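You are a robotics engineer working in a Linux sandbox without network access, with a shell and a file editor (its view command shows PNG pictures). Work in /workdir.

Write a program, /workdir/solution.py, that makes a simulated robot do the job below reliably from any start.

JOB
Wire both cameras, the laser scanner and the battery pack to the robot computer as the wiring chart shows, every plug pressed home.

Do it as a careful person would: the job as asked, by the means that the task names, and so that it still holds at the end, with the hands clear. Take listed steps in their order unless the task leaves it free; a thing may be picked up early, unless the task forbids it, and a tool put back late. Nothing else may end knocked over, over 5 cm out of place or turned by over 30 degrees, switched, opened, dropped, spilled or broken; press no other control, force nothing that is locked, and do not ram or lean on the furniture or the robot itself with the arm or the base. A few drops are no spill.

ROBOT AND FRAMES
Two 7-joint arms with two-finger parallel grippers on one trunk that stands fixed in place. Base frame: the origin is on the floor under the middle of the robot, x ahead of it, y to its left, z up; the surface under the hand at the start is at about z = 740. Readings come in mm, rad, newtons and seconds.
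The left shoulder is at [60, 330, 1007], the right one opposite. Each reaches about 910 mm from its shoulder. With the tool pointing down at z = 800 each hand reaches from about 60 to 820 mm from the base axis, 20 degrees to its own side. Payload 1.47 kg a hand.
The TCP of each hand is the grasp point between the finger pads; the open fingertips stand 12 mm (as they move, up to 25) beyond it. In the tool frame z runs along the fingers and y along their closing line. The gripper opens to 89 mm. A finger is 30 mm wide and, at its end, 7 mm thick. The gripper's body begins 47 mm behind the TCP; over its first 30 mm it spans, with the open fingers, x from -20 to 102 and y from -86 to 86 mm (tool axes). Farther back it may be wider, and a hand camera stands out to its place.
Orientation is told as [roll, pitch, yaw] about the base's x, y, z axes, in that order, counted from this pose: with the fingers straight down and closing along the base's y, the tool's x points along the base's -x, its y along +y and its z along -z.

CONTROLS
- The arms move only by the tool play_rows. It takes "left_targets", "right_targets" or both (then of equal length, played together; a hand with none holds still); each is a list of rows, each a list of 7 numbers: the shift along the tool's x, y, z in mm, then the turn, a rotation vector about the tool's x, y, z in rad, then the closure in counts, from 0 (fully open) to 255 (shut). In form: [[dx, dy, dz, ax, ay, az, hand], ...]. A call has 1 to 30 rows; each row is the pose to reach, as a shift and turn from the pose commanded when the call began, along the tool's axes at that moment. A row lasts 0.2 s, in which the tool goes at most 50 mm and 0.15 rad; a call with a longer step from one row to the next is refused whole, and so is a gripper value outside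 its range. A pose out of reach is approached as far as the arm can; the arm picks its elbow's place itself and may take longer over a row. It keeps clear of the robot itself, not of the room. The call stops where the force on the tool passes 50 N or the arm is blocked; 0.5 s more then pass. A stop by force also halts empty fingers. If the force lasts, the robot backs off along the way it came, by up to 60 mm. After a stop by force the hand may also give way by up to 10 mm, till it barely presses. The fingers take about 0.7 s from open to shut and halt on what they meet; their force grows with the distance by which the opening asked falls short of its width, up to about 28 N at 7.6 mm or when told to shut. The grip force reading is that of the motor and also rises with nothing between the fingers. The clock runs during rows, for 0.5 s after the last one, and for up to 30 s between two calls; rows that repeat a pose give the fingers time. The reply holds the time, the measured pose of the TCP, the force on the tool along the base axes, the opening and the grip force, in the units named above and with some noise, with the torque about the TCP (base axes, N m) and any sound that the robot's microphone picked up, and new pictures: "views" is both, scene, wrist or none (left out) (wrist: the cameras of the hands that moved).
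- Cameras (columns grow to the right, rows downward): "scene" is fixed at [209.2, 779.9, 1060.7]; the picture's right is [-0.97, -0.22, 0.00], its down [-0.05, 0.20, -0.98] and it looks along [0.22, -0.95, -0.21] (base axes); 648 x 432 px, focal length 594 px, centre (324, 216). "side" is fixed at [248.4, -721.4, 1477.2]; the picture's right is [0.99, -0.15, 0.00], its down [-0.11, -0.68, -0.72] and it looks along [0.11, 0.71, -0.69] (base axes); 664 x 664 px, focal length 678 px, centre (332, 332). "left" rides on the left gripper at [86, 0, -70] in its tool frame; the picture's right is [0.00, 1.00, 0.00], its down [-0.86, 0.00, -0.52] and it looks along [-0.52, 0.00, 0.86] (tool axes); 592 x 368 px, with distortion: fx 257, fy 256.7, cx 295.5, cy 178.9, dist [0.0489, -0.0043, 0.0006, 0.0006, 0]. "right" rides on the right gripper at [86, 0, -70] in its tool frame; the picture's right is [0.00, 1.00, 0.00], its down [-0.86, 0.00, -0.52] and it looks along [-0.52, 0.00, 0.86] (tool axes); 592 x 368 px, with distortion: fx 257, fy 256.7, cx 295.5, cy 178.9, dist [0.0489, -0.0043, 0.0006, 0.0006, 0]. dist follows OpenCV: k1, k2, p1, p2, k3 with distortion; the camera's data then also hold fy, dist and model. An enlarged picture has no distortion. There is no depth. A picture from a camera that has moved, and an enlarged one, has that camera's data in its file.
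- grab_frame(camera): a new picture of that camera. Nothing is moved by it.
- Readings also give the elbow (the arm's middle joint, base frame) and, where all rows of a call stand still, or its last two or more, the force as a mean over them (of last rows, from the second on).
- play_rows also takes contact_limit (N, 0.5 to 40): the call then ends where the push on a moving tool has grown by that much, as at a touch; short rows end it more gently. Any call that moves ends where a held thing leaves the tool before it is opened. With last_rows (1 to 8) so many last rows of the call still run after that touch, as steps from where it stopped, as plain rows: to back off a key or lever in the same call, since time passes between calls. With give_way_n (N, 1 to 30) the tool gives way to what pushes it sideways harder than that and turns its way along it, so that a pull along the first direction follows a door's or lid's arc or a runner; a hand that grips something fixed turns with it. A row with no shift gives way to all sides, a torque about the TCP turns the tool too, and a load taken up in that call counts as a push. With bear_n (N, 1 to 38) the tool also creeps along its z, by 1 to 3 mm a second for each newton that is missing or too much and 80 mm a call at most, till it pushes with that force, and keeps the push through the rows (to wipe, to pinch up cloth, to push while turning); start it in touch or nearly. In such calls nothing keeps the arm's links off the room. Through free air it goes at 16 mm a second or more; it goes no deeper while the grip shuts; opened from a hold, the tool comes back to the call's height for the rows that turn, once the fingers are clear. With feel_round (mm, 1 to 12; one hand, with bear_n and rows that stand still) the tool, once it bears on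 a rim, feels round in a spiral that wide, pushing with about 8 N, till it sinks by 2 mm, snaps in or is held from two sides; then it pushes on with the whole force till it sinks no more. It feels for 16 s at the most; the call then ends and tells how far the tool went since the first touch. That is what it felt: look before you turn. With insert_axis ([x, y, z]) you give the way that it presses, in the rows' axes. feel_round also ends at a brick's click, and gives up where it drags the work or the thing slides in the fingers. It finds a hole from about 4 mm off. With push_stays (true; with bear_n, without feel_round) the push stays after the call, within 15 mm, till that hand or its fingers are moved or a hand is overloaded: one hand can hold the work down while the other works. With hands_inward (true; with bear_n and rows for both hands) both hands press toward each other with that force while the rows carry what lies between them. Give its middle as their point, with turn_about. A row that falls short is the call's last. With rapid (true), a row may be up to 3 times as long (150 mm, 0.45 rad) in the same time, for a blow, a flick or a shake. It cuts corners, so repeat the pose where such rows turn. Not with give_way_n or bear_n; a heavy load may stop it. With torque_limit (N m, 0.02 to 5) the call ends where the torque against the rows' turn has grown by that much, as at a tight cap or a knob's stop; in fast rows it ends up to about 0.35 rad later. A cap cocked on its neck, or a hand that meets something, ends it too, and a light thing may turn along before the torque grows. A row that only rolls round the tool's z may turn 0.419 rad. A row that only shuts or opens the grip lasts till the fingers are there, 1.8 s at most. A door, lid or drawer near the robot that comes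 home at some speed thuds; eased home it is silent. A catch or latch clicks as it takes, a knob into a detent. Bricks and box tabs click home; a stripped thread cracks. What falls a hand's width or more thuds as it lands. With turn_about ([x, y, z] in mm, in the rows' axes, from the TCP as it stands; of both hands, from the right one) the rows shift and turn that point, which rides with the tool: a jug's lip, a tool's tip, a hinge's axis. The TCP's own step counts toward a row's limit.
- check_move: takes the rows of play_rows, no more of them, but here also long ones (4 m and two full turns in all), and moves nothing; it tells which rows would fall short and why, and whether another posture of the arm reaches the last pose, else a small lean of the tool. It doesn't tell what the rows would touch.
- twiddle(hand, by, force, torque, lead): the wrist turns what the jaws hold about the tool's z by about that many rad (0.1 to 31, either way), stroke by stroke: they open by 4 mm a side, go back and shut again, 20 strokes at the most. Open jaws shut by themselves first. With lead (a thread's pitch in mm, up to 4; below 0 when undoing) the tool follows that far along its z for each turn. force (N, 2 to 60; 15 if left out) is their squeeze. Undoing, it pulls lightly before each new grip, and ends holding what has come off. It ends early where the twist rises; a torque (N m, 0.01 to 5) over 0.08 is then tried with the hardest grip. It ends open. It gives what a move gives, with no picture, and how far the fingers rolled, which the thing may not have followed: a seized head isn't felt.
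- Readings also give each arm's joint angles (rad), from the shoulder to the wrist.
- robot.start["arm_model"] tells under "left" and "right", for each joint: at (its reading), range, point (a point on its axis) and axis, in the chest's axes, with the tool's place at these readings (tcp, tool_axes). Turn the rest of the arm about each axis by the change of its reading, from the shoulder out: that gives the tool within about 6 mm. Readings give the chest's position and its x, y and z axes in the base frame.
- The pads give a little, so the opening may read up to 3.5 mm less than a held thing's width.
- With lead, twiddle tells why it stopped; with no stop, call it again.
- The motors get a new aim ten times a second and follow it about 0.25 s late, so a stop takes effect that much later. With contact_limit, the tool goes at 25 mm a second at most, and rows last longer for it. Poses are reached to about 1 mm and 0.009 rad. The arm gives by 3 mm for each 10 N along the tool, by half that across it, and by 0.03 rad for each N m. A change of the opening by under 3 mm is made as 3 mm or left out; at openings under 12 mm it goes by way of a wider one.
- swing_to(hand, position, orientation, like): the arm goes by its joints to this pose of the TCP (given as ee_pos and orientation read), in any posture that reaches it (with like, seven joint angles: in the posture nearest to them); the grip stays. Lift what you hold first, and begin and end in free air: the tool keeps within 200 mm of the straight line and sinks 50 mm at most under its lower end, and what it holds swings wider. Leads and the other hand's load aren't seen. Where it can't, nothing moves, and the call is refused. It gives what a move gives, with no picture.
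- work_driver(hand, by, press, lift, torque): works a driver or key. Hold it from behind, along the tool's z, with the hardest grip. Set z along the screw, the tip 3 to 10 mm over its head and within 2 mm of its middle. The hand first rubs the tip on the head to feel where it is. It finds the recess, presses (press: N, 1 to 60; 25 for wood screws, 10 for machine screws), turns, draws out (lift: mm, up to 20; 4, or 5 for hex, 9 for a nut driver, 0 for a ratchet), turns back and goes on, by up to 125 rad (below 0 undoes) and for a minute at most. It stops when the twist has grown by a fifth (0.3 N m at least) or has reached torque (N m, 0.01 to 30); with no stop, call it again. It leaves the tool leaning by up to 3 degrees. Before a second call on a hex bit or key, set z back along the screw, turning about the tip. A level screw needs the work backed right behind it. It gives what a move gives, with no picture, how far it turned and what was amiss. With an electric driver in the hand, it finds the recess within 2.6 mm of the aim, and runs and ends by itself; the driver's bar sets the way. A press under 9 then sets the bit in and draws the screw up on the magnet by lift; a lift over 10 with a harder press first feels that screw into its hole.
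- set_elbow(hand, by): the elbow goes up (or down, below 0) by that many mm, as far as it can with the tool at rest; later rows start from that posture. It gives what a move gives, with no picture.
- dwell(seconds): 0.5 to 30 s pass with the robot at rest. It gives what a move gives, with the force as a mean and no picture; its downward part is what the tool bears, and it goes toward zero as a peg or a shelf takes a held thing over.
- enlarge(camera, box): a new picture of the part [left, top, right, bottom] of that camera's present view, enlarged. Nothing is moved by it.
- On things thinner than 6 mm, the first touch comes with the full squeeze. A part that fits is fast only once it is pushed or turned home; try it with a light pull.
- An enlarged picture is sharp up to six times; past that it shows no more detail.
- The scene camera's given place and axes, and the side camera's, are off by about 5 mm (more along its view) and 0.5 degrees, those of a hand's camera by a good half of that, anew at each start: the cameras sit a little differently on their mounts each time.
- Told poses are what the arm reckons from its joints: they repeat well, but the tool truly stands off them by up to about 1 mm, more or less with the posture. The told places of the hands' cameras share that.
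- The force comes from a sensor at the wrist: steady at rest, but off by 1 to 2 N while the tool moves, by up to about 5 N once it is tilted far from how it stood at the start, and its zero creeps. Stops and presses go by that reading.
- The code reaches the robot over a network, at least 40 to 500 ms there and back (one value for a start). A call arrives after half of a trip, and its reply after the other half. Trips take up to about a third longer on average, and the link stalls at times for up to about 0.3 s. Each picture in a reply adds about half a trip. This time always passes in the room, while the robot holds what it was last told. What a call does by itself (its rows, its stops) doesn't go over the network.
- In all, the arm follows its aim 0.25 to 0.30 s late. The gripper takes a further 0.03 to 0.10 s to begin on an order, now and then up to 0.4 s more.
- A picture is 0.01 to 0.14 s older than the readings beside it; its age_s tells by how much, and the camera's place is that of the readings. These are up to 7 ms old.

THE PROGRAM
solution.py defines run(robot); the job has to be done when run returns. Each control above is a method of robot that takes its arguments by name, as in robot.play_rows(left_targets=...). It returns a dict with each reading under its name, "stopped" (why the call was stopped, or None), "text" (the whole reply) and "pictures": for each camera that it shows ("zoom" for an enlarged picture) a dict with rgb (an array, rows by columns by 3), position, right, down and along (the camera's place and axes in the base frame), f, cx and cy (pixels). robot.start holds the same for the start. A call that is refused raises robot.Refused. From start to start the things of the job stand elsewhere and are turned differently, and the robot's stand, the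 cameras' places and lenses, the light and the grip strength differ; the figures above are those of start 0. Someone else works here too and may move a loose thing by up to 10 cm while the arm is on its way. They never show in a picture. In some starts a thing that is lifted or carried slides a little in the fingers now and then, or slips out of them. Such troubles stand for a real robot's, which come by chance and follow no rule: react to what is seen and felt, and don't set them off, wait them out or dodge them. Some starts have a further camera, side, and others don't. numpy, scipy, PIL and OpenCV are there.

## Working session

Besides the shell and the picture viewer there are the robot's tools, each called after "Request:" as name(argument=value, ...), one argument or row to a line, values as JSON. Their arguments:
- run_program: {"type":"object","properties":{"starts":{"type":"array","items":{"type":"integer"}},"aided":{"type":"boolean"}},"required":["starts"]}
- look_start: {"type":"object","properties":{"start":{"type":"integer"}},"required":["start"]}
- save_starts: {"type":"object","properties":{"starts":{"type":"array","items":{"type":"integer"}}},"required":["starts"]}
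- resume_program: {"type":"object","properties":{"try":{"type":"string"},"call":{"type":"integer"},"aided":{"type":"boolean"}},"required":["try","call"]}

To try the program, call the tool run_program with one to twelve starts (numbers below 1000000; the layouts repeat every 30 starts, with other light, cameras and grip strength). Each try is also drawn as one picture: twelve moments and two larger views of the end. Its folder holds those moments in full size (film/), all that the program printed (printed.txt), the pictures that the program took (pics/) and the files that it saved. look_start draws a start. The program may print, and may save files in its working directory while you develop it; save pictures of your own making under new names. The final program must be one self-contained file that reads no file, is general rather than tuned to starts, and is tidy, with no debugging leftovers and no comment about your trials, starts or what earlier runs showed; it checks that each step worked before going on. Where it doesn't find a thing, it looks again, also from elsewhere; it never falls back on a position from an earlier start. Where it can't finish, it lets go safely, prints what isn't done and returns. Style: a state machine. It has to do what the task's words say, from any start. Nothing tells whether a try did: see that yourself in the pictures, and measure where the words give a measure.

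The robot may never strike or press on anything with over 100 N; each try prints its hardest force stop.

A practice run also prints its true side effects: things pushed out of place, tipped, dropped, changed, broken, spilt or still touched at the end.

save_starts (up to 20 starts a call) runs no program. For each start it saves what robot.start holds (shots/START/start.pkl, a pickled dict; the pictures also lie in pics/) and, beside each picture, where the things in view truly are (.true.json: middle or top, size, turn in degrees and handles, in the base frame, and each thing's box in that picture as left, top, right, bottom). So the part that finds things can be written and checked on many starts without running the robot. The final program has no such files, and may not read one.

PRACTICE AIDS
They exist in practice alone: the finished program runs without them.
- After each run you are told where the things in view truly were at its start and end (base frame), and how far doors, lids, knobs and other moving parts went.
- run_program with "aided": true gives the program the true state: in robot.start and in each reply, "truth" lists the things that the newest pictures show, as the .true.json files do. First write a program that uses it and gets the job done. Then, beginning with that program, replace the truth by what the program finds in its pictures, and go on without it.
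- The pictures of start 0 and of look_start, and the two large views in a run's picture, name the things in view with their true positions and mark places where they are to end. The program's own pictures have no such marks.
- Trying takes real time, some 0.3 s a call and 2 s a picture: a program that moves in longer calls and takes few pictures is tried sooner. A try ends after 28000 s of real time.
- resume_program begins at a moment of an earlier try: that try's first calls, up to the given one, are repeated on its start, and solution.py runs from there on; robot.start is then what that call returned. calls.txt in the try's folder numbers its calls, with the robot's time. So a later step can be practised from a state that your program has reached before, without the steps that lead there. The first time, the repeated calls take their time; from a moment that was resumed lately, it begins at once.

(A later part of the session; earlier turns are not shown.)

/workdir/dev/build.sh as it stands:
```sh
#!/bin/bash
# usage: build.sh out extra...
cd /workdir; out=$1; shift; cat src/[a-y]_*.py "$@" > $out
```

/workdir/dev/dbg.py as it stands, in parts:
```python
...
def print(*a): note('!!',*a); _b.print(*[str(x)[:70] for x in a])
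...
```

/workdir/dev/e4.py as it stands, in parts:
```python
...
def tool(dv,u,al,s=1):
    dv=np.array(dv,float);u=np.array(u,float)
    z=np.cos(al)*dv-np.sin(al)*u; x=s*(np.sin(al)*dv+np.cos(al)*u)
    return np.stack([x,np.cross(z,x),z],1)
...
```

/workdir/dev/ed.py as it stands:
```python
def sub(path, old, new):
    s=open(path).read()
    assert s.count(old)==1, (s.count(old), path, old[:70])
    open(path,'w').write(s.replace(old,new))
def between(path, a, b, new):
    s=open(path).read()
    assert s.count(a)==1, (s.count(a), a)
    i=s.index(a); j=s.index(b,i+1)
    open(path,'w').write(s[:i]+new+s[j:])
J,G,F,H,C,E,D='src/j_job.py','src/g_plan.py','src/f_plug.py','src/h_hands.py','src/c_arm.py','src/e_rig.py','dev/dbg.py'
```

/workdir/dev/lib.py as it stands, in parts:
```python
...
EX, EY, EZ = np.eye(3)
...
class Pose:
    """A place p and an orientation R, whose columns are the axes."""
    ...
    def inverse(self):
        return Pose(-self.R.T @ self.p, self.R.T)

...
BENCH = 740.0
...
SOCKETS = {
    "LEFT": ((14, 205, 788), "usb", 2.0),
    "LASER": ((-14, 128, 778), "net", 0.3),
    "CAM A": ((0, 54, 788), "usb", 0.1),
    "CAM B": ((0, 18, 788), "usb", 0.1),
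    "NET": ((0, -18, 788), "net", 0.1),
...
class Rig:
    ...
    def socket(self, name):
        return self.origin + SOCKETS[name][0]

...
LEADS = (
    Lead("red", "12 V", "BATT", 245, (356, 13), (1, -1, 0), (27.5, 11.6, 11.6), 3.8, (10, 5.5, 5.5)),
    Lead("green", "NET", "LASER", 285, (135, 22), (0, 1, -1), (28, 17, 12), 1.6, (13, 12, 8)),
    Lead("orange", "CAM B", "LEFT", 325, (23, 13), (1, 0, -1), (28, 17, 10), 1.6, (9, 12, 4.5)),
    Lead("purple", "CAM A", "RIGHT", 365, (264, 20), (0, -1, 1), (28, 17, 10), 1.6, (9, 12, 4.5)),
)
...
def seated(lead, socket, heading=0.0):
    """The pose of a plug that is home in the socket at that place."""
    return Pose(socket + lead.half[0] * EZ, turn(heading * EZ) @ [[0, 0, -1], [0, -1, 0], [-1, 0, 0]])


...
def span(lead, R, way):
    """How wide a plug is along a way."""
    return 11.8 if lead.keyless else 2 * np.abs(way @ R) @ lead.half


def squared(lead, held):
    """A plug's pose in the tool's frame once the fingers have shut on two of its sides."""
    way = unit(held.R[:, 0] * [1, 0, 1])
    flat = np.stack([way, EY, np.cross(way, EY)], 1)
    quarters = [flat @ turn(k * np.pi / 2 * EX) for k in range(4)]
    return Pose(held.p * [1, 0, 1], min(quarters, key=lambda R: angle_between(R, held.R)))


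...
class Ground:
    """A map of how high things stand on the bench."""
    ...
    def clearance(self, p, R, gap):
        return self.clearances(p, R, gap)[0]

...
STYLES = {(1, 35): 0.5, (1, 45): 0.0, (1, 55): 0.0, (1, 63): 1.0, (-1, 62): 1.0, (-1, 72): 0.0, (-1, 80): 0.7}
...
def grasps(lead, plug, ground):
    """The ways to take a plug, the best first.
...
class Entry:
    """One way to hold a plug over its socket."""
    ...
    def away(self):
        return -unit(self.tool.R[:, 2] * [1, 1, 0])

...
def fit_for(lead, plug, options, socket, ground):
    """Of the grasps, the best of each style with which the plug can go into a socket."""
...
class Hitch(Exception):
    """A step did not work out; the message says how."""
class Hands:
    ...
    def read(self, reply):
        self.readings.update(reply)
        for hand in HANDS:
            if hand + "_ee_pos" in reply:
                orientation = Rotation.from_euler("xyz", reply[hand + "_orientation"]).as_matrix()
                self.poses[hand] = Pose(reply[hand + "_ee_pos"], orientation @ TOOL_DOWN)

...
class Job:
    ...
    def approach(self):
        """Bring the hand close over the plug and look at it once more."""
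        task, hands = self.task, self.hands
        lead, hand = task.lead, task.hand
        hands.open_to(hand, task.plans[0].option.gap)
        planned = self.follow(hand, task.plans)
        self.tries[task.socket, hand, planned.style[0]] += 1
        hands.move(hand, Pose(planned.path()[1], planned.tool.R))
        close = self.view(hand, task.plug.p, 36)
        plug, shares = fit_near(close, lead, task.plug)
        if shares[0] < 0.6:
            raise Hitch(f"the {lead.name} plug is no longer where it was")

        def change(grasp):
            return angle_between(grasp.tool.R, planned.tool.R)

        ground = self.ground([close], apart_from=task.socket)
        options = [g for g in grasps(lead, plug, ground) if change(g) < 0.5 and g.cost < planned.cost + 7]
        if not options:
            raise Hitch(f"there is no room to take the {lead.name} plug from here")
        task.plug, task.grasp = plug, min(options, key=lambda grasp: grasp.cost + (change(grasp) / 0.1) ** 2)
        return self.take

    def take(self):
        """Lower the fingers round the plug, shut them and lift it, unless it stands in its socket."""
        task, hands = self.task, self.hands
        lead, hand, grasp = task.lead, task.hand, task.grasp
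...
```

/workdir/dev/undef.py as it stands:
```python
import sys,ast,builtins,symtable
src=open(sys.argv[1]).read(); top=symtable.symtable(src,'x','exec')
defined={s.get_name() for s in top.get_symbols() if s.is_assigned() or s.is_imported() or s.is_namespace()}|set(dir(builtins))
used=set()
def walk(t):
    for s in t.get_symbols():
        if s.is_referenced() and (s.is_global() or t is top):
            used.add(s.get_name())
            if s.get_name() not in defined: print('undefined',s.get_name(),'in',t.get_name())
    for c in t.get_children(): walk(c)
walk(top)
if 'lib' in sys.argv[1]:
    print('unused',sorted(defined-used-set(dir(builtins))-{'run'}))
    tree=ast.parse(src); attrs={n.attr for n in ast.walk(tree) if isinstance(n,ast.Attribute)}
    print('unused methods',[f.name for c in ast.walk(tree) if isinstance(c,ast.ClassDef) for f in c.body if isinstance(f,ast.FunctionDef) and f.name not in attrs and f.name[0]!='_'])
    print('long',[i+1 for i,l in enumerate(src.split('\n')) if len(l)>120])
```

```bash
cd /workdir && cat src/a_head.py && cat src/h_hands.py
```

```text
"""Wire the sensor rig: two cameras, the laser scanner and the battery pack to the computer.

The plugs lie on the bench and the sockets face up.  Each plug is therefore taken
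with a leaning hand, turned nose down, lined up with its socket in the hand
camera's picture and pressed home.  Lengths are in mm, angles in rad.
"""
import functools
import itertools
import re
from collections import Counter
from dataclasses import dataclass, replace

import cv2
import numpy as np
from scipy.optimize import least_squares
from scipy.spatial.transform import Rotation

cv2.setNumThreads(1)


# ---------------------------------------------------------------- driving the robot

# Postures with the hand high and in the clear, by way of which an arm can go round.
HUBS = np.array([[1.1, 0, 0, 1.9, 0, 0.8, 0], [1.1, 0, 0, 1.9, 1.6, 0.3, -1.6], [1.1, 0, 0, 1.9, -1.6, 0.3, 1.6]])


class Hitch(Exception):
    """A step did not work out; the message says how."""


class Hands:
    """The robot's two hands and their cameras."""

    def __init__(self, robot):
        self.robot, self.readings, self.poses = robot, {}, {}
        self.read(robot.start)
        self.aims = dict(self.poses)  # the commanded poses, from which rows count
        self.arms = {hand: Arm(robot.start, hand) for hand in HANDS}
        self.counts = dict.fromkeys(HANDS, 0)
        self.hubs = {hand: [self.joints(hand), *HUBS] for hand in HANDS}
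        self.lenses = {hand: View(robot.start["pictures"][hand]) for hand in HANDS}
        self.mounts = {hand: self.pose(hand).inverse() * self.lenses[hand].camera for hand in HANDS}
        self.unsettled, self.sounds = set(), set()

    def read(self, reply):
        self.readings.update(reply)
        for hand in HANDS:
            if hand + "_ee_pos" in reply:
                orientation = Rotation.from_euler("xyz", reply[hand + "_orientation"]).as_matrix()
                self.poses[hand] = Pose(reply[hand + "_ee_pos"], orientation @ TOOL_DOWN)

    def call(self, control, **arguments):
        try:
            reply = getattr(self.robot, control)(**arguments)
        except self.robot.Refused as refusal:
            raise Hitch(f"{control} was refused: {refusal}") from None
        self.read(reply)
        self.sounds.update(re.findall(r"\w+", " ".join(re.findall(r"heard:(.*)", reply["text"]))))
        return reply

    def pose(self, hand):
        return self.poses[hand]

    def joints(self, hand):
        return np.array(self.readings[hand + "_joint angles"])

    def gap(self, hand):
        return self.readings[hand + "_finger_gap"]

    def load(self, hand):
        """The force on the tool, and the torque about it in N m."""
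        return np.array([self.readings[hand + "_contact_force"], self.readings[hand + "_moment"]])

    def rows(self, hand, steps, **options):
        targets = [[*map(float, step), self.counts[hand]] for step in steps]
        reply = self.call("play_rows", **{hand + "_targets": targets}, **options)
        self.aims[hand] = self.pose(hand) if reply["stopped"] else self.aims[hand].nudged(np.array(steps[-1]))
        self.unsettled.clear()
        return reply

    def open_to(self, hand, gap):
        self.counts[hand] = int(np.clip(round((88.8 - gap) / 0.349), 0, 255))
        self.rows(hand, np.zeros((1, 6)))

    def shut(self, hand):
        self.counts[hand] = 255
        self.rows(hand, np.zeros((3, 6)))

    def slide(self, hand, *poses, stride=22.0, **options):
        """Go in straight lines through the poses; returns how far from the last the tool ends."""
        start, before, steps = self.aims[hand].inverse(), self.aims[hand], []
        for pose in poses:
            count = int(max(np.linalg.norm(pose.p - before.p) / stride, angle_between(pose.R, before.R) / 0.09)) + 1
            for k in range(1, count + 1):
                step = start * before.toward(pose, k / count)
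                steps.append([*step.p, *turn_vector(step.R)])
            before = pose
        self.rows(hand, steps[:29] + steps[:29][-1:], **options)
        return np.linalg.norm(self.pose(hand).p - before.p)

    def move(self, hand, *poses, **options):
        """Like slide, through what is to be free air."""
        miss = self.slide(hand, *poses, **options)
        if miss > 2.5 and not self.readings["stopped"]:
            self.aims[hand] = self.pose(hand)
            miss = self.slide(hand, poses[-1], **options)
        if miss > 6:
            raise Hitch(f"the {hand} hand ended {miss:.0f} mm short ({self.readings['stopped']})")

    def swing(self, hand, joints):
        """Swing the arm to a posture; returns whether the robot found a way there."""
        (p,), (R,), _, _ = self.arms[hand].forward(joints[None])
        orientation = Rotation.from_matrix(R @ TOOL_DOWN).as_euler("xyz")
        try:
            reply = self.call("swing_to", hand=hand, position=p.tolist(), orientation=orientation.tolist(),
                              like=joints.tolist())
        except Hitch:
            return False
        self.aims[hand] = self.pose(hand) if reply["stopped"] else Pose(p, R)
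        self.unsettled.add(hand)
        if reply["stopped"] or np.linalg.norm(self.pose(hand).p - p) > 15:
            raise Hitch(f"the {hand} arm's swing was cut short ({reply['stopped']})")
        return True

    def trace(self, hand, joints):
        """Lead the tool by rows along the way that a swing to a posture would take it."""
        places, orientations, _, _ = self.arms[hand].forward(np.linspace(self.joints(hand), joints, 4)[1:])
        self.move(hand, *map(Pose, places, orientations))

    def enlarge(self, hand, points, margin):
        """A picture from the hand's camera, at rest, of the points and a margin in mm round them."""
        if hand in self.unsettled:
            self.call("dwell", seconds=0.5)
            self.unsettled.clear()
        lens, points = self.lenses[hand], np.atleast_2d(points)
        lens.camera = self.pose(hand) * self.mounts[hand]
        pixels = np.clip(lens.project(points), 0, lens.size)
        half = np.ptp(pixels, axis=0) / 2 + margin * abs(lens.scale(points.mean(0)))
        half = lens.size * np.clip((half / lens.size).max(), 1 / 12, 1 / 2)
        middle = np.clip((pixels.max(0) + pixels.min(0)) / 2, half, lens.size - half)
        box = [int(round(v)) for v in (*(middle - half), *(middle + half))]
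        picture = self.call("enlarge", camera=hand, box=box)["pictures"]["zoom"]
        return dict(picture, position=lens.camera.p, **dict(zip(("right", "down", "along"), lens.camera.R.T)))
```

```bash
cd /workdir && python - <<'E'
import sys; sys.path.insert(0,'dev')
from ed import *
sub(J,'''        options = [g for g in grasps(lead, plug, ground) if change(g) < 0.5 and g.cost < planned.cost + 7]
        if not options:
            raise Hitch(f"there is no room to take the {lead.name} plug from here")
        task.plug, task.grasp = plug, min(options, key=lambda grasp: grasp.cost + (change(grasp) / 0.1) ** 2)
        return self.take
''','''        options = [g for g in grasps(lead, plug, ground) if change(g) < 0.5 and g.cost < planned.cost + 7]
        options.sort(key=lambda grasp: grasp.cost + (change(grasp) / 0.1) ** 2)
        if not (task.outward or task.standing):
            options = fit_for(lead, plug, options, self.rig.socket(task.socket), ground)
        if not options:
            raise Hitch(f"there is no room to take the {lead.name} plug from here")
        task.plug, task.grasp = plug, options[0]
        return self.take
''')
E
./dev/build.sh /tmp/cand.py && python dev/undef.py /tmp/cand.py
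cat > /tmp/t_room.py <<'E'
exec(open('/tmp/cand.py').read())
import time
origin=np.array([500.,0,0])
for lead in LEADS:
    for name in lead.sockets:
        for filled in (set(), set(SOCKETS)-{name}):
            ground=Ground(origin,filled)
            sock=origin+np.array(SOCKETS[name][0])
            plug=Pose([origin[0]-180,0,BENCH+lead.half[2]],np.eye(3))
            t=time.time()
            gs=grasps(lead,plug,ground)
            out=[]
            for style in STYLES:
                g=next((g for g in gs if g.style==style),None)
                if g is None: out.append(f"{style}:none"); continue
                held=squared(lead,g.tool.inverse()*plug)
                best=-99
                for heading in np.arange(0, 2*np.pi, np.pi/(6 if lead.keyless else 1)):
                    entry=Entry(heading,seated(lead,sock,heading)*held.inverse(),0)
                    path=entry.path()+4*EZ
                    way=np.vstack([np.linspace(a,b,5) for a,b in zip(path,path[1:])])
                    room=ground.clearance(way,entry.tool.R,span(lead,held.R,EY)+4).min()
                    if entry.away()[0]<0.6: best=max(best,room)
                out.append(f"{style}:{best:.1f}")
            print(lead.name,name,len(filled),' '.join(out))
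E
python /tmp/t_room.py; for s in 182 183 184; do echo == $s; cat runs/044_start$s/printed.txt; done
```

```text
red 12 V 0 (1, 35):7.0 (1, 45):7.0 (1, 55):7.0 (1, 63):5.5 (-1, 62):7.0 (-1, 72):7.0 (-1, 80):7.0
red 12 V 7 (1, 35):7.0 (1, 45):7.0 (1, 55):7.0 (1, 63):5.5 (-1, 62):7.0 (-1, 72):7.0 (-1, 80):7.0
red BATT 0 (1, 35):7.0 (1, 45):7.0 (1, 55):7.0 (1, 63):-0.5 (-1, 62):7.0 (-1, 72):7.0 (-1, 80):7.0
red BATT 7 (1, 35):7.0 (1, 45):7.0 (1, 55):7.0 (1, 63):-0.5 (-1, 62):7.0 (-1, 72):7.0 (-1, 80):7.0
green NET 0 (1, 35):7.0 (1, 45):7.0 (1, 55):7.0 (1, 63):5.5 (-1, 62):7.0 (-1, 72):7.0 (-1, 80):7.0
green NET 7 (1, 35):7.0 (1, 45):7.0 (1, 55):7.0 (1, 63):5.5 (-1, 62):7.0 (-1, 72):7.0 (-1, 80):7.0
green LASER 0 (1, 35):7.0 (1, 45):7.0 (1, 55):7.0 (1, 63):-4.5 (-1, 62):7.0 (-1, 72):7.0 (-1, 80):7.0
green LASER 7 (1, 35):7.0 (1, 45):7.0 (1, 55):7.0 (1, 63):-4.5 (-1, 62):7.0 (-1, 72):7.0 (-1, 80):7.0
orange CAM B 0 (1, 35):7.0 (1, 45):7.0 (1, 55):7.0 (1, 63):5.5 (-1, 62):7.0 (-1, 72):7.0 (-1, 80):7.0
orange CAM B 7 (1, 35):7.0 (1, 45):7.0 (1, 55):7.0 (1, 63):5.5 (-1, 62):7.0 (-1, 72):7.0 (-1, 80):7.0
orange LEFT 0 (1, 35):7.0 (1, 45):7.0 (1, 55):7.0 (1, 63):5.5 (-1, 62):7.0 (-1, 72):7.0 (-1, 80):7.0
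orange LEFT 7 (1, 35):7.0 (1, 45):7.0 (1, 55):7.0 (1, 63):5.5 (-1, 62):7.0 (-1, 72):7.0 (-1, 80):7.0
purple CAM A 0 (1, 35):7.0 (1, 45):7.0 (1, 55):7.0 (1, 63):5.5 (-1, 62):7.0 (-1, 72):7.0 (-1, 80):7.0
purple CAM A 7 (1, 35):7.0 (1, 45):7.0 (1, 55):7.0 (1, 63):5.5 (-1, 62):7.0 (-1, 72):7.0 (-1, 80):7.0
purple RIGHT 0 (1, 35):7.0 (1, 45):7.0 (1, 55):7.0 (1, 63):5.5 (-1, 62):7.0 (-1, 72):7.0 (-1, 80):7.0
purple RIGHT 7 (1, 35):7.0 (1, 45):7.0 (1, 55):7.0 (1, 63):5.5 (-1, 62):7.0 (-1, 72):7.0 (-1, 80):7.0
== 182
press: the orange plug is not in the hand
inspect: the plug in CAM B is not home
carry: the left arm finds no way
carry: the left arm finds no way
inspect: the plug in LASER is not home
inspect: the plug in NET is not home
carry: the left arm finds no way
All eight plugs are home.
== 183
carry: the left arm finds no way
All eight plugs are home.
== 184
carry: the left arm finds no way
carry: the left arm finds no way
All eight plugs are home.
```

```bash
cd /workdir && ./dev/build.sh solution.py && python dev/undef.py solution.py; awk 'length>120' solution.py | wc -l; rm -rf dev/src_046; cp -r src dev/src_046
```

```text
0
```

Request:
run_program(
  starts=[212,213,214,216,217,218,219,220,221,222,223,224],
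)

```text
start 212: the program ran to its end; ended at 534 s after 371 calls; force stops 0; side effects: none; picture: runs/046_start212/film.png
truly, at the start (base frame, mm): green lead middle [326.0, 33.0, 743.0]; green plug middle [304.0, 199.0, 746.0], turned 7.0 degrees; green plug middle [347.0, -133.0, 746.0], turned 7.0 degrees; red lead middle [377.0, -79.0, 743.0]; red plug middle [347.0, 64.0, 746.0], turned 12.0 degrees; red plug middle [407.0, -221.0, 746.0], turned 12.0 degrees; orange lead middle [311.0, -84.0, 743.0]; orange plug middle [268.0, 97.0, 745.0], turned 13.0 degrees; orange plug middle [354.0, -264.0, 745.0], turned 13.0 degrees; purple lead middle [242.0, 50.0, 743.0]; purple plug middle [260.0, 254.0, 745.0], turned -5.0 degrees; purple plug middle [224.0, -155.0, 745.0], turned -5.0 degrees; battery middle [395.0, -330.0, 751.0], turned -86.0 degrees; drive unit middle [288.0, -332.0, 771.0], turned -90.0 degrees; top deck middle [505.0, -370.0, 748.0], turned -88.0 degrees; motor board middle [395.0, -410.0, 751.0], turned -93.0 degrees
truly, at the end (base frame, mm): green lead middle [475.0, 81.0, 882.0]; green plug middle [461.0, 150.0, 791.0], turned 90.0 degrees; green plug middle [475.0, 4.0, 801.0], turned -89.0 degrees; red lead middle [481.0, -60.0, 877.0]; red plug middle [475.0, -32.0, 802.0], turned 148.0 degrees; red plug middle [465.0, -106.0, 796.0], turned -122.0 degrees; orange lead middle [474.0, 136.0, 826.0]; orange plug middle [489.0, 227.0, 802.0], turned 90.0 degrees; orange plug middle [475.0, 40.0, 803.0], turned -88.0 degrees; purple lead middle [486.0, -63.0, 887.0]; purple plug middle [475.0, 76.0, 802.0], turned 91.0 degrees; purple plug middle [489.0, -183.0, 803.0], turned -89.0 degrees; drive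 unit middle [288.0, -332.0, 771.0], turned -90.0 degrees; battery middle [395.0, -330.0, 751.0], turned -86.0 degrees; drive unit middle [288.0, -418.0, 771.0], turned -90.0 degrees; motor board middle [395.0, -410.0, 751.0], turned -93.0 degrees
All eight plugs are home.

start 213: the program ran to its end; ended at 584 s after 451 calls; force stops 0; side effects: none; picture: runs/046_start213/film.png
truly, at the start (base frame, mm): green lead middle [367.0, -39.0, 743.0]; green plug middle [366.0, 128.0, 746.0], turned -1.0 degrees; green plug middle [380.0, -206.0, 746.0], turned 6.0 degrees; red lead middle [375.0, -135.0, 743.0]; red plug middle [376.0, 11.0, 746.0], turned 0.0 degrees; red plug middle [377.0, -280.0, 746.0], turned 4.0 degrees; orange lead middle [279.0, -166.0, 743.0]; orange plug middle [275.0, 18.0, 745.0], turned -9.0 degrees; orange plug middle [302.0, -349.0, 745.0], turned 0.0 degrees; purple lead middle [293.0, -69.0, 743.0]; purple plug middle [293.0, 136.0, 745.0], turned -1.0 degrees; purple plug middle [268.0, -269.0, 745.0], turned -21.0 degrees; battery middle [395.0, -430.0, 751.0], turned -86.0 degrees; drive unit middle [287.0, -432.0, 771.0], turned -90.0 degrees; top deck middle [505.0, -470.0, 748.0], turned -88.0 degrees; motor board middle [395.0, -510.0, 751.0], turned -93.0 degrees
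truly, at the end (base frame, mm): green lead middle [480.0, -30.0, 879.0]; green plug middle [461.0, 50.0, 791.0], turned 91.0 degrees; green plug middle [475.0, -95.0, 801.0], turned -90.0 degrees; red lead middle [489.0, -179.0, 875.0]; red plug middle [475.0, -132.0, 802.0], turned 92.0 degrees; red plug middle [465.0, -206.0, 796.0], turned -121.0 degrees; orange lead middle [482.0, 43.0, 842.0]; orange plug middle [489.0, 127.0, 803.0], turned 90.0 degrees; orange plug middle [475.0, -60.0, 802.0], turned -90.0 degrees; purple lead middle [488.0, -170.0, 878.0]; purple plug middle [475.0, -24.0, 803.0], turned 90.0 degrees; purple plug middle [489.0, -283.0, 803.0], turned -90.0 degrees; drive unit middle [287.0, -432.0, 771.0], turned -90.0 degrees; battery middle [395.0, -430.0, 751.0], turned -86.0 degrees; drive unit middle [287.0, -518.0, 771.0], turned -90.0 degrees; motor board middle [395.0, -510.0, 751.0], turned -93.0 degrees
carry: the left arm finds no way
All eight plugs are home.

start 214: the program ran to its end; ended at 563 s after 386 calls; force stops 0; side effects: none; picture: runs/046_start214/film.png
truly, at the start (base frame, mm): green lead middle [512.0, 75.0, 743.0]; green plug middle [490.0, 241.0, 746.0], turned 8.0 degrees; green plug middle [533.0, -91.0, 746.0], turned 8.0 degrees; red lead middle [550.0, 123.0, 743.0]; red plug middle [548.0, 269.0, 746.0], turned 0.0 degrees; red plug middle [550.0, -23.0, 746.0], turned 0.0 degrees; orange lead middle [431.0, 81.0, 743.0]; orange plug middle [425.0, 266.0, 745.0], turned 2.0 degrees; orange plug middle [436.0, -105.0, 745.0], turned 2.0 degrees; purple lead middle [383.0, 16.0, 743.0]; purple plug middle [378.0, 222.0, 745.0], turned 1.0 degrees; purple plug middle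 [388.0, -189.0, 745.0], turned 1.0 degrees; drive unit middle [438.0, -282.0, 771.0], turned -90.0 degrees; drive unit middle [438.0, -368.0, 771.0], turned -90.0 degrees; battery middle [545.0, -280.0, 751.0], turned -86.0 degrees; motor board middle [545.0, -360.0, 751.0], turned -93.0 degrees
truly, at the end (base frame, mm): green lead middle [631.0, 132.0, 880.0]; green plug middle [611.0, 200.0, 791.0], turned 90.0 degrees; green plug middle [625.0, 54.0, 801.0], turned -90.0 degrees; red lead middle [601.0, -1.0, 850.0]; red plug middle [615.0, -56.0, 796.0], turned 147.0 degrees; red plug middle [625.0, 18.0, 802.0], turned -91.0 degrees; orange lead middle [642.0, 178.0, 891.0]; orange plug middle [639.0, 277.0, 803.0], turned 89.0 degrees; orange plug middle [625.0, 90.0, 802.0], turned -91.0 degrees; purple lead middle [620.0, 0.0, 833.0]; purple plug middle [625.0, 126.0, 803.0], turned 91.0 degrees; purple plug middle [639.0, -133.0, 803.0], turned -91.0 degrees; drive unit middle [438.0, -282.0, 771.0], turned -90.0 degrees; battery middle [545.0, -280.0, 751.0], turned -86.0 degrees; drive unit middle [438.0, -368.0, 771.0], turned -90.0 degrees; motor board middle [545.0, -360.0, 751.0], turned -93.0 degrees
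All eight plugs are home.

start 216: the program ran to its end; ended at 778 s after 572 calls; force stops 0; side effects: none; picture: runs/046_start216/film.png
truly, at the start (base frame, mm): green lead middle [394.0, 6.0, 743.0]; green plug middle [356.0, 169.0, 746.0], turned 14.0 degrees; green plug middle [399.0, -157.0, 746.0], turned -10.0 degrees; red lead middle [402.0, 122.0, 745.0]; red plug middle [430.0, 257.0, 746.0], turned 4.0 degrees; red plug middle [313.0, 13.0, 747.0], turned -51.0 degrees; orange lead middle [339.0, 52.0, 743.0]; orange plug middle [338.0, 238.0, 745.0], turned 0.0 degrees; orange plug middle [340.0, -133.0, 745.0], turned 0.0 degrees; purple lead middle [302.0, -8.0, 743.0]; purple plug middle [299.0, 198.0, 745.0], turned 1.0 degrees; purple plug middle [309.0, -213.0, 745.0], turned 1.0 degrees; drive unit middle [338.0, -282.0, 771.0], turned -90.0 degrees; battery middle [445.0, -280.0, 751.0], turned -86.0 degrees; wiring chart middle [732.0, 83.0, 873.0], turned -93.0 degrees; drive unit middle [338.0, -368.0, 771.0], turned -90.0 degrees
truly, at the end (base frame, mm): green lead middle [550.0, 132.0, 867.0]; green plug middle [511.0, 200.0, 791.0], turned 89.0 degrees; green plug middle [525.0, 54.0, 801.0], turned -90.0 degrees; red lead middle [516.0, -27.0, 879.0]; red plug middle [525.0, 18.0, 802.0], turned 89.0 degrees; red plug middle [514.0, -56.0, 797.0], turned -178.0 degrees; orange lead middle [551.0, 204.0, 878.0]; orange plug middle [539.0, 277.0, 803.0], turned 90.0 degrees; orange plug middle [525.0, 90.0, 803.0], turned -89.0 degrees; purple lead middle [525.0, 11.0, 843.0]; purple plug middle [525.0, 126.0, 803.0], turned 89.0 degrees; purple plug middle [539.0, -133.0, 803.0], turned -90.0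 degrees; drive unit middle [338.0, -282.0, 771.0], turned -90.0 degrees; battery middle [445.0, -280.0, 751.0], turned -86.0 degrees; motor board middle [445.0, -360.0, 751.0], turned -93.0 degrees; top deck middle [555.0, -320.0, 748.0], turned -88.0 degrees
probe: the green plug does not go into LASER
All eight plugs are home.

start 217: the program ran to its end; ended at 780 s after 470 calls; force stops 0; side effects: none; picture: runs/046_start217/film.png
truly, at the start (base frame, mm): green lead middle [505.0, -46.0, 743.0]; green plug middle [481.0, 119.0, 746.0], turned 8.0 degrees; green plug middle [528.0, -212.0, 746.0], turned 8.0 degrees; red lead middle [537.0, 102.0, 743.0]; red plug middle [525.0, 248.0, 746.0], turned 4.0 degrees; red plug middle [547.0, -43.0, 746.0], turned 4.0 degrees; orange lead middle [442.0, -62.0, 743.0]; orange plug middle [427.0, 123.0, 745.0], turned 4.0 degrees; orange plug middle [455.0, -247.0, 745.0], turned 4.0 degrees; purple lead middle [385.0, -18.0, 743.0]; purple plug middle [395.0, 187.0, 745.0], turned -3.0 degrees; purple plug middle [375.0, -223.0, 745.0], turned -3.0 degrees; drive unit middle [437.0, -332.0, 771.0], turned -90.0 degrees; drive unit middle [437.0, -418.0, 771.0], turned -90.0 degrees; battery middle [545.0, -330.0, 751.0], turned -86.0 degrees
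truly, at the end (base frame, mm): green lead middle [629.0, 79.0, 881.0]; green plug middle [611.0, 150.0, 791.0], turned 91.0 degrees; green plug middle [625.0, 4.0, 801.0], turned -89.0 degrees; red lead middle [627.0, -80.0, 876.0]; red plug middle [614.0, -106.0, 796.0], turned 93.0 degrees; red plug middle [625.0, -32.0, 802.0], turned -90.0 degrees; orange lead middle [622.0, 135.0, 827.0]; orange plug middle [639.0, 227.0, 803.0], turned 91.0 degrees; orange plug middle [625.0, 40.0, 803.0], turned -90.0 degrees; purple lead middle [639.0, -48.0, 890.0]; purple plug middle [625.0, 76.0, 803.0], turned 91.0 degrees; purple plug middle [639.0, -183.0, 803.0], turned -91.0 degrees; drive unit middle [437.0, -332.0, 771.0], turned -90.0 degrees; battery middle [545.0, -330.0, 751.0], turned -86.0 degrees; drive unit middle [437.0, -418.0, 771.0], turned -90.0 degrees; motor board middle [545.0, -410.0, 751.0], turned -93.0 degrees
All eight plugs are home.

start 218: the program ran to its end; ended at 645 s after 479 calls; force stops 0; side effects: none; picture: runs/046_start218/film.png
truly, at the start (base frame, mm): green lead middle [389.0, 187.0, 743.0]; green plug middle [404.0, 354.0, 746.0], turned -5.0 degrees; green plug middle [373.0, 20.0, 746.0], turned -5.0 degrees; red lead middle [428.0, 65.0, 743.0]; red plug middle [422.0, 211.0, 746.0], turned 2.0 degrees; red plug middle [432.0, -80.0, 746.0], turned 2.0 degrees; orange lead middle [329.0, 148.0, 743.0]; orange plug middle [334.0, 333.0, 745.0], turned -2.0 degrees; orange plug middle [323.0, -38.0, 745.0], turned -2.0 degrees; purple lead middle [276.0, 59.0, 743.0]; purple plug middle [269.0, 265.0, 745.0], turned 2.0 degrees; purple plug middle [282.0, -146.0, 745.0], turned 2.0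 degrees; battery middle [445.0, -230.0, 751.0], turned -86.0 degrees; drive unit middle [338.0, -232.0, 771.0], turned -90.0 degrees; wiring chart middle [744.0, 25.0, 873.0], turned -93.0 degrees; top deck middle [555.0, -270.0, 748.0], turned -88.0 degrees
truly, at the end (base frame, mm): green lead middle [551.0, 179.0, 869.0]; green plug middle [511.0, 250.0, 791.0], turned 91.0 degrees; green plug middle [525.0, 104.0, 801.0], turned -91.0 degrees; red lead middle [530.0, 39.0, 878.0]; red plug middle [524.0, 68.0, 802.0], turned -178.0 degrees; red plug middle [515.0, -6.0, 796.0], turned -86.0 degrees; orange lead middle [529.0, 204.0, 852.0]; orange plug middle [525.0, 140.0, 803.0], turned 90.0 degrees; orange plug middle [539.0, 327.0, 803.0], turned -90.0 degrees; purple lead middle [530.0, 47.0, 880.0]; purple plug middle [525.0, 176.0, 803.0], turned 90.0 degrees; purple plug middle [539.0, -83.0, 803.0], turned -88.0 degrees; drive unit middle [338.0, -232.0, 771.0], turned -90.0 degrees; battery middle [445.0, -230.0, 751.0], turned -86.0 degrees; drive unit middle [338.0, -318.0, 771.0], turned -90.0 degrees; motor board middle [445.0, -310.0, 751.0], turned -93.0 degrees
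take: the orange plug is not in the hand
All eight plugs are home.

start 219: the program ran to its end; ended at 587 s after 425 calls; force stops 0; side effects: none; picture: runs/046_start219/film.png
truly, at the start (base frame, mm): green lead middle [349.0, 56.0, 743.0]; green plug middle [346.0, 224.0, 746.0], turned -2.0 degrees; green plug middle [354.0, -111.0, 746.0], turned 0.0 degrees; red lead middle [394.0, 79.0, 743.0]; red plug middle [389.0, 225.0, 746.0], turned 1.0 degrees; red plug middle [397.0, -67.0, 746.0], turned 2.0 degrees; orange lead middle [298.0, -3.0, 743.0]; orange plug middle [300.0, 183.0, 745.0], turned 0.0 degrees; orange plug middle [294.0, -188.0, 745.0], turned 2.0 degrees; purple lead middle [286.0, -57.0, 744.0]; purple plug middle [255.0, 144.0, 745.0], turned 0.0 degrees; purple plug middle [326.0, -257.0, 745.0], turned 7.0 degrees; drive unit middle [288.0, -332.0, 771.0], turned -90.0 degrees; battery middle [395.0, -330.0, 751.0], turned -86.0 degrees; top deck middle [505.0, -370.0, 748.0], turned -88.0 degrees; wiring chart middle [739.0, -1.0, 873.0], turned -91.0 degrees
truly, at the end (base frame, mm): green lead middle [488.0, 81.0, 877.0]; green plug middle [461.0, 150.0, 790.0], turned 91.0 degrees; green plug middle [475.0, 4.0, 801.0], turned -91.0 degrees; red lead middle [476.0, -80.0, 875.0]; red plug middle [465.0, -106.0, 796.0], turned 129.0 degrees; red plug middle [475.0, -32.0, 802.0], turned -120.0 degrees; orange lead middle [492.0, 147.0, 887.0]; orange plug middle [488.0, 227.0, 803.0], turned 89.0 degrees; orange plug middle [475.0, 40.0, 803.0], turned -90.0 degrees; purple lead middle [503.0, -64.0, 879.0]; purple plug middle [475.0, 76.0, 803.0], turned 90.0 degrees; purple plug middle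 [489.0, -183.0, 803.0], turned -90.0 degrees; drive unit middle [288.0, -332.0, 771.0], turned -90.0 degrees; battery middle [395.0, -330.0, 751.0], turned -86.0 degrees; drive unit middle [288.0, -418.0, 771.0], turned -90.0 degrees; motor board middle [395.0, -410.0, 751.0], turned -93.0 degrees
All eight plugs are home.

start 220: the program ran to its end; ended at 637 s after 444 calls; force stops 0; side effects: none; picture: runs/046_start220/film.png
truly, at the start (base frame, mm): green lead middle [468.0, -15.0, 743.0]; green plug middle [465.0, 152.0, 746.0], turned 1.0 degrees; green plug middle [471.0, -182.0, 746.0], turned 1.0 degrees; red lead middle [546.0, -40.0, 743.0]; red plug middle [552.0, 106.0, 746.0], turned -3.0 degrees; red plug middle [539.0, -186.0, 746.0], turned -3.0 degrees; orange lead middle [432.0, -76.0, 743.0]; orange plug middle [427.0, 109.0, 745.0], turned 1.0 degrees; orange plug middle [437.0, -261.0, 745.0], turned 1.0 degrees; purple lead middle [375.0, -77.0, 743.0]; purple plug middle [361.0, 128.0, 745.0], turned 4.0 degrees; purple plug middle [388.0, -282.0, 745.0], turned 4.0 degrees; drive unit middle [438.0, -382.0, 771.0], turned -90.0 degrees
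truly, at the end (base frame, mm): green lead middle [641.0, 19.0, 874.0]; green plug middle [611.0, 100.0, 791.0], turned 90.0 degrees; green plug middle [625.0, -46.0, 800.0], turned -89.0 degrees; red lead middle [630.0, -132.0, 874.0]; red plug middle [615.0, -156.0, 796.0], turned 96.0 degrees; red plug middle [625.0, -82.0, 802.0], turned -114.0 degrees; orange lead middle [644.0, 98.0, 886.0]; orange plug middle [639.0, 177.0, 803.0], turned 91.0 degrees; orange plug middle [625.0, -10.0, 803.0], turned -89.0 degrees; purple lead middle [655.0, -97.0, 881.0]; purple plug middle [624.0, 26.0, 803.0], turned 90.0 degrees; purple plug middle [639.0, -233.0, 803.0], turned -91.0 degrees; drive unit middle [438.0, -382.0, 771.0], turned -90.0 degrees; battery middle [545.0, -380.0, 751.0], turned -86.0 degrees; drive unit middle [438.0, -468.0, 771.0], turned -90.0 degrees; motor board middle [545.0, -460.0, 751.0], turned -93.0 degrees
All eight plugs are home.

start 221: the program ran to its end; ended at 540 s after 393 calls; force stops 0; side effects: none; picture: runs/046_start221/film.png
truly, at the start (base frame, mm): green lead middle [420.0, 117.0, 743.0]; green plug middle [406.0, 283.0, 746.0], turned 4.0 degrees; green plug middle [444.0, -49.0, 746.0], turned 10.0 degrees; red lead middle [482.0, -25.0, 743.0]; red plug middle [482.0, 120.0, 746.0], turned 0.0 degrees; red plug middle [480.0, -171.0, 746.0], turned 0.0 degrees; orange lead middle [408.0, 19.0, 743.0]; orange plug middle [393.0, 203.0, 745.0], turned 4.0 degrees; orange plug middle [423.0, -167.0, 745.0], turned 5.0 degrees; purple lead middle [336.0, 53.0, 743.0]; purple plug middle [350.0, 258.0, 745.0], turned -4.0 degrees; purple plug middle [323.0, -152.0, 745.0], turned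 -4.0 degrees; drive unit middle [387.0, -282.0, 771.0], turned -90.0 degrees; battery middle [495.0, -280.0, 751.0], turned -86.0 degrees; drive unit middle [387.0, -368.0, 771.0], turned -90.0 degrees; motor board middle [495.0, -360.0, 751.0], turned -93.0 degrees
truly, at the end (base frame, mm): green lead middle [588.0, 133.0, 877.0]; green plug middle [561.0, 200.0, 791.0], turned 90.0 degrees; green plug middle [575.0, 54.0, 801.0], turned -91.0 degrees; red lead middle [581.0, -12.0, 877.0]; red plug middle [575.0, 18.0, 802.0], turned 151.0 degrees; red plug middle [565.0, -56.0, 796.0], turned -121.0 degrees; orange lead middle [594.0, 195.0, 888.0]; orange plug middle [589.0, 277.0, 803.0], turned 92.0 degrees; orange plug middle [575.0, 90.0, 803.0], turned -89.0 degrees; purple lead middle [597.0, 1.0, 886.0]; purple plug middle [575.0, 126.0, 803.0], turned 91.0 degrees; purple plug middle [589.0, -133.0, 803.0], turned -88.0 degrees; drive unit middle [387.0, -282.0, 771.0], turned -90.0 degrees; battery middle [495.0, -280.0, 751.0], turned -86.0 degrees; drive unit middle [387.0, -368.0, 771.0], turned -90.0 degrees; motor board middle [495.0, -360.0, 751.0], turned -93.0 degrees
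All eight plugs are home.

start 222: the program ran to its end; ended at 734 s after 511 calls; force stops 0; side effects: none; picture: runs/046_start222/film.png
truly, at the start (base frame, mm): green lead middle [336.0, 105.0, 743.0]; green plug middle [369.0, 268.0, 746.0], turned -14.0 degrees; green plug middle [311.0, -61.0, 746.0], turned -7.0 degrees; red lead middle [371.0, 55.0, 743.0]; red plug middle [367.0, 201.0, 746.0], turned 1.0 degrees; red plug middle [374.0, -90.0, 746.0], turned 1.0 degrees; orange lead middle [311.0, 168.0, 744.0]; orange plug middle [374.0, 342.0, 745.0], turned -17.0 degrees; orange plug middle [214.0, 13.0, 745.0], turned -44.0 degrees; purple lead middle [280.0, 110.0, 743.0]; purple plug middle [294.0, 315.0, 745.0], turned -4.0 degrees; purple plug middle [266.0, -95.0, 745.0], turned -8.0 degrees; battery middle [395.0, -230.0, 751.0], turned -86.0 degrees; drive unit middle [288.0, -232.0, 771.0], turned -90.0 degrees; top deck middle [505.0, -270.0, 748.0], turned -88.0 degrees; wiring chart middle [709.0, 111.0, 873.0], turned -93.0 degrees
truly, at the end (base frame, mm): green lead middle [507.0, 178.0, 859.0]; green plug middle [461.0, 250.0, 791.0], turned 90.0 degrees; green plug middle [475.0, 104.0, 801.0], turned -91.0 degrees; red lead middle [478.0, 39.0, 878.0]; red plug middle [474.0, 68.0, 802.0], turned 152.0 degrees; red plug middle [465.0, -6.0, 796.0], turned -122.0 degrees; orange lead middle [478.0, 204.0, 833.0]; orange plug middle [474.0, 140.0, 803.0], turned 90.0 degrees; orange plug middle [489.0, 327.0, 803.0], turned -89.0 degrees; purple lead middle [473.0, 47.0, 840.0]; purple plug middle [475.0, 176.0, 803.0], turned 91.0 degrees; purple plug middle [489.0, -83.0, 803.0], turned -89.0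 degrees; drive unit middle [288.0, -232.0, 771.0], turned -90.0 degrees; battery middle [395.0, -230.0, 751.0], turned -86.0 degrees; drive unit middle [288.0, -318.0, 771.0], turned -90.0 degrees; motor board middle [395.0, -310.0, 751.0], turned -93.0 degrees
All eight plugs are home.

start 223: the program ran to its end; ended at 481 s after 412 calls; force stops 0; side effects: none; picture: runs/046_start223/film.png
truly, at the start (base frame, mm): green lead middle [388.0, -31.0, 743.0]; green plug middle [399.0, 136.0, 746.0], turned -4.0 degrees; green plug middle [376.0, -198.0, 746.0], turned -4.0 degrees; red lead middle [447.0, -4.0, 743.0]; red plug middle [458.0, 141.0, 746.0], turned -5.0 degrees; red plug middle [435.0, -149.0, 746.0], turned -5.0 degrees; orange lead middle [331.0, -82.0, 743.0]; orange plug middle [362.0, 96.0, 745.0], turned 4.0 degrees; orange plug middle [274.0, -257.0, 745.0], turned -14.0 degrees; purple lead middle [317.0, 33.0, 744.0]; purple plug middle [273.0, 233.0, 745.0], turned 9.0 degrees; purple plug middle [345.0, -167.0, 745.0], turned -3.0 degrees; battery middle [445.0, -330.0, 751.0], turned -86.0 degrees; drive unit middle [337.0, -332.0, 771.0], turned -90.0 degrees; wiring chart middle [772.0, 8.0, 873.0], turned -77.0 degrees; top deck middle [555.0, -370.0, 748.0], turned -88.0 degrees
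truly, at the end (base frame, mm): green lead middle [535.0, 68.0, 877.0]; green plug middle [511.0, 150.0, 791.0], turned 89.0 degrees; green plug middle [525.0, 4.0, 801.0], turned -90.0 degrees; red lead middle [529.0, -82.0, 874.0]; red plug middle [515.0, -106.0, 796.0], turned 89.0 degrees; red plug middle [525.0, -32.0, 802.0], turned -117.0 degrees; orange lead middle [543.0, 130.0, 891.0]; orange plug middle [539.0, 227.0, 803.0], turned 90.0 degrees; orange plug middle [525.0, 40.0, 803.0], turned -88.0 degrees; purple lead middle [545.0, -61.0, 887.0]; purple plug middle [525.0, 76.0, 803.0], turned 92.0 degrees; purple plug middle [539.0, -183.0, 803.0], turned -91.0 degrees; drive unit middle [337.0, -332.0, 771.0], turned -90.0 degrees; battery middle [445.0, -330.0, 751.0], turned -86.0 degrees; drive unit middle [337.0, -418.0, 771.0], turned -90.0 degrees; motor board middle [445.0, -410.0, 751.0], turned -93.0 degrees
All eight plugs are home.

start 224: the program ran to its end; ended at 722 s after 477 calls; force stops 0; side effects: none; picture: runs/046_start224/film.png
truly, at the start (base frame, mm): green lead middle [444.0, 121.0, 743.0]; green plug middle [460.0, 287.0, 746.0], turned -5.0 degrees; green plug middle [428.0, -46.0, 746.0], turned -5.0 degrees; red lead middle [486.0, 18.0, 743.0]; red plug middle [465.0, 163.0, 746.0], turned 8.0 degrees; red plug middle [505.0, -126.0, 746.0], turned 8.0 degrees; orange lead middle [389.0, 141.0, 743.0]; orange plug middle [401.0, 326.0, 745.0], turned -4.0 degrees; orange plug middle [377.0, -44.0, 745.0], turned -4.0 degrees; purple lead middle [348.0, 66.0, 743.0]; purple plug middle [329.0, 271.0, 745.0], turned 5.0 degrees; purple plug middle [367.0, -138.0, 745.0], turned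 5.0 degrees; drive unit middle [387.0, -232.0, 771.0], turned -90.0 degrees; battery middle [495.0, -230.0, 751.0], turned -86.0 degrees; drive unit middle [387.0, -318.0, 771.0], turned -90.0 degrees; motor board middle [495.0, -310.0, 751.0], turned -93.0 degrees
truly, at the end (base frame, mm): green lead middle [585.0, 181.0, 879.0]; green plug middle [561.0, 250.0, 791.0], turned 90.0 degrees; green plug middle [575.0, 104.0, 801.0], turned -90.0 degrees; red lead middle [574.0, 40.0, 879.0]; red plug middle [575.0, 68.0, 802.0], turned 91.0 degrees; red plug middle [565.0, -6.0, 796.0], turned -91.0 degrees; orange lead middle [560.0, 258.0, 839.0]; orange plug middle [589.0, 327.0, 803.0], turned 88.0 degrees; orange plug middle [574.0, 140.0, 803.0], turned -92.0 degrees; purple lead middle [596.0, 52.0, 889.0]; purple plug middle [575.0, 176.0, 803.0], turned 88.0 degrees; purple plug middle [589.0, -83.0, 803.0], turned -89.0 degrees; drive unit middle [387.0, -232.0, 771.0], turned -90.0 degrees; battery middle [495.0, -230.0, 751.0], turned -86.0 degrees; drive unit middle [387.0, -318.0, 771.0], turned -90.0 degrees; motor board middle [495.0, -310.0, 751.0], turned -93.0 degrees
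All eight plugs are home.
```

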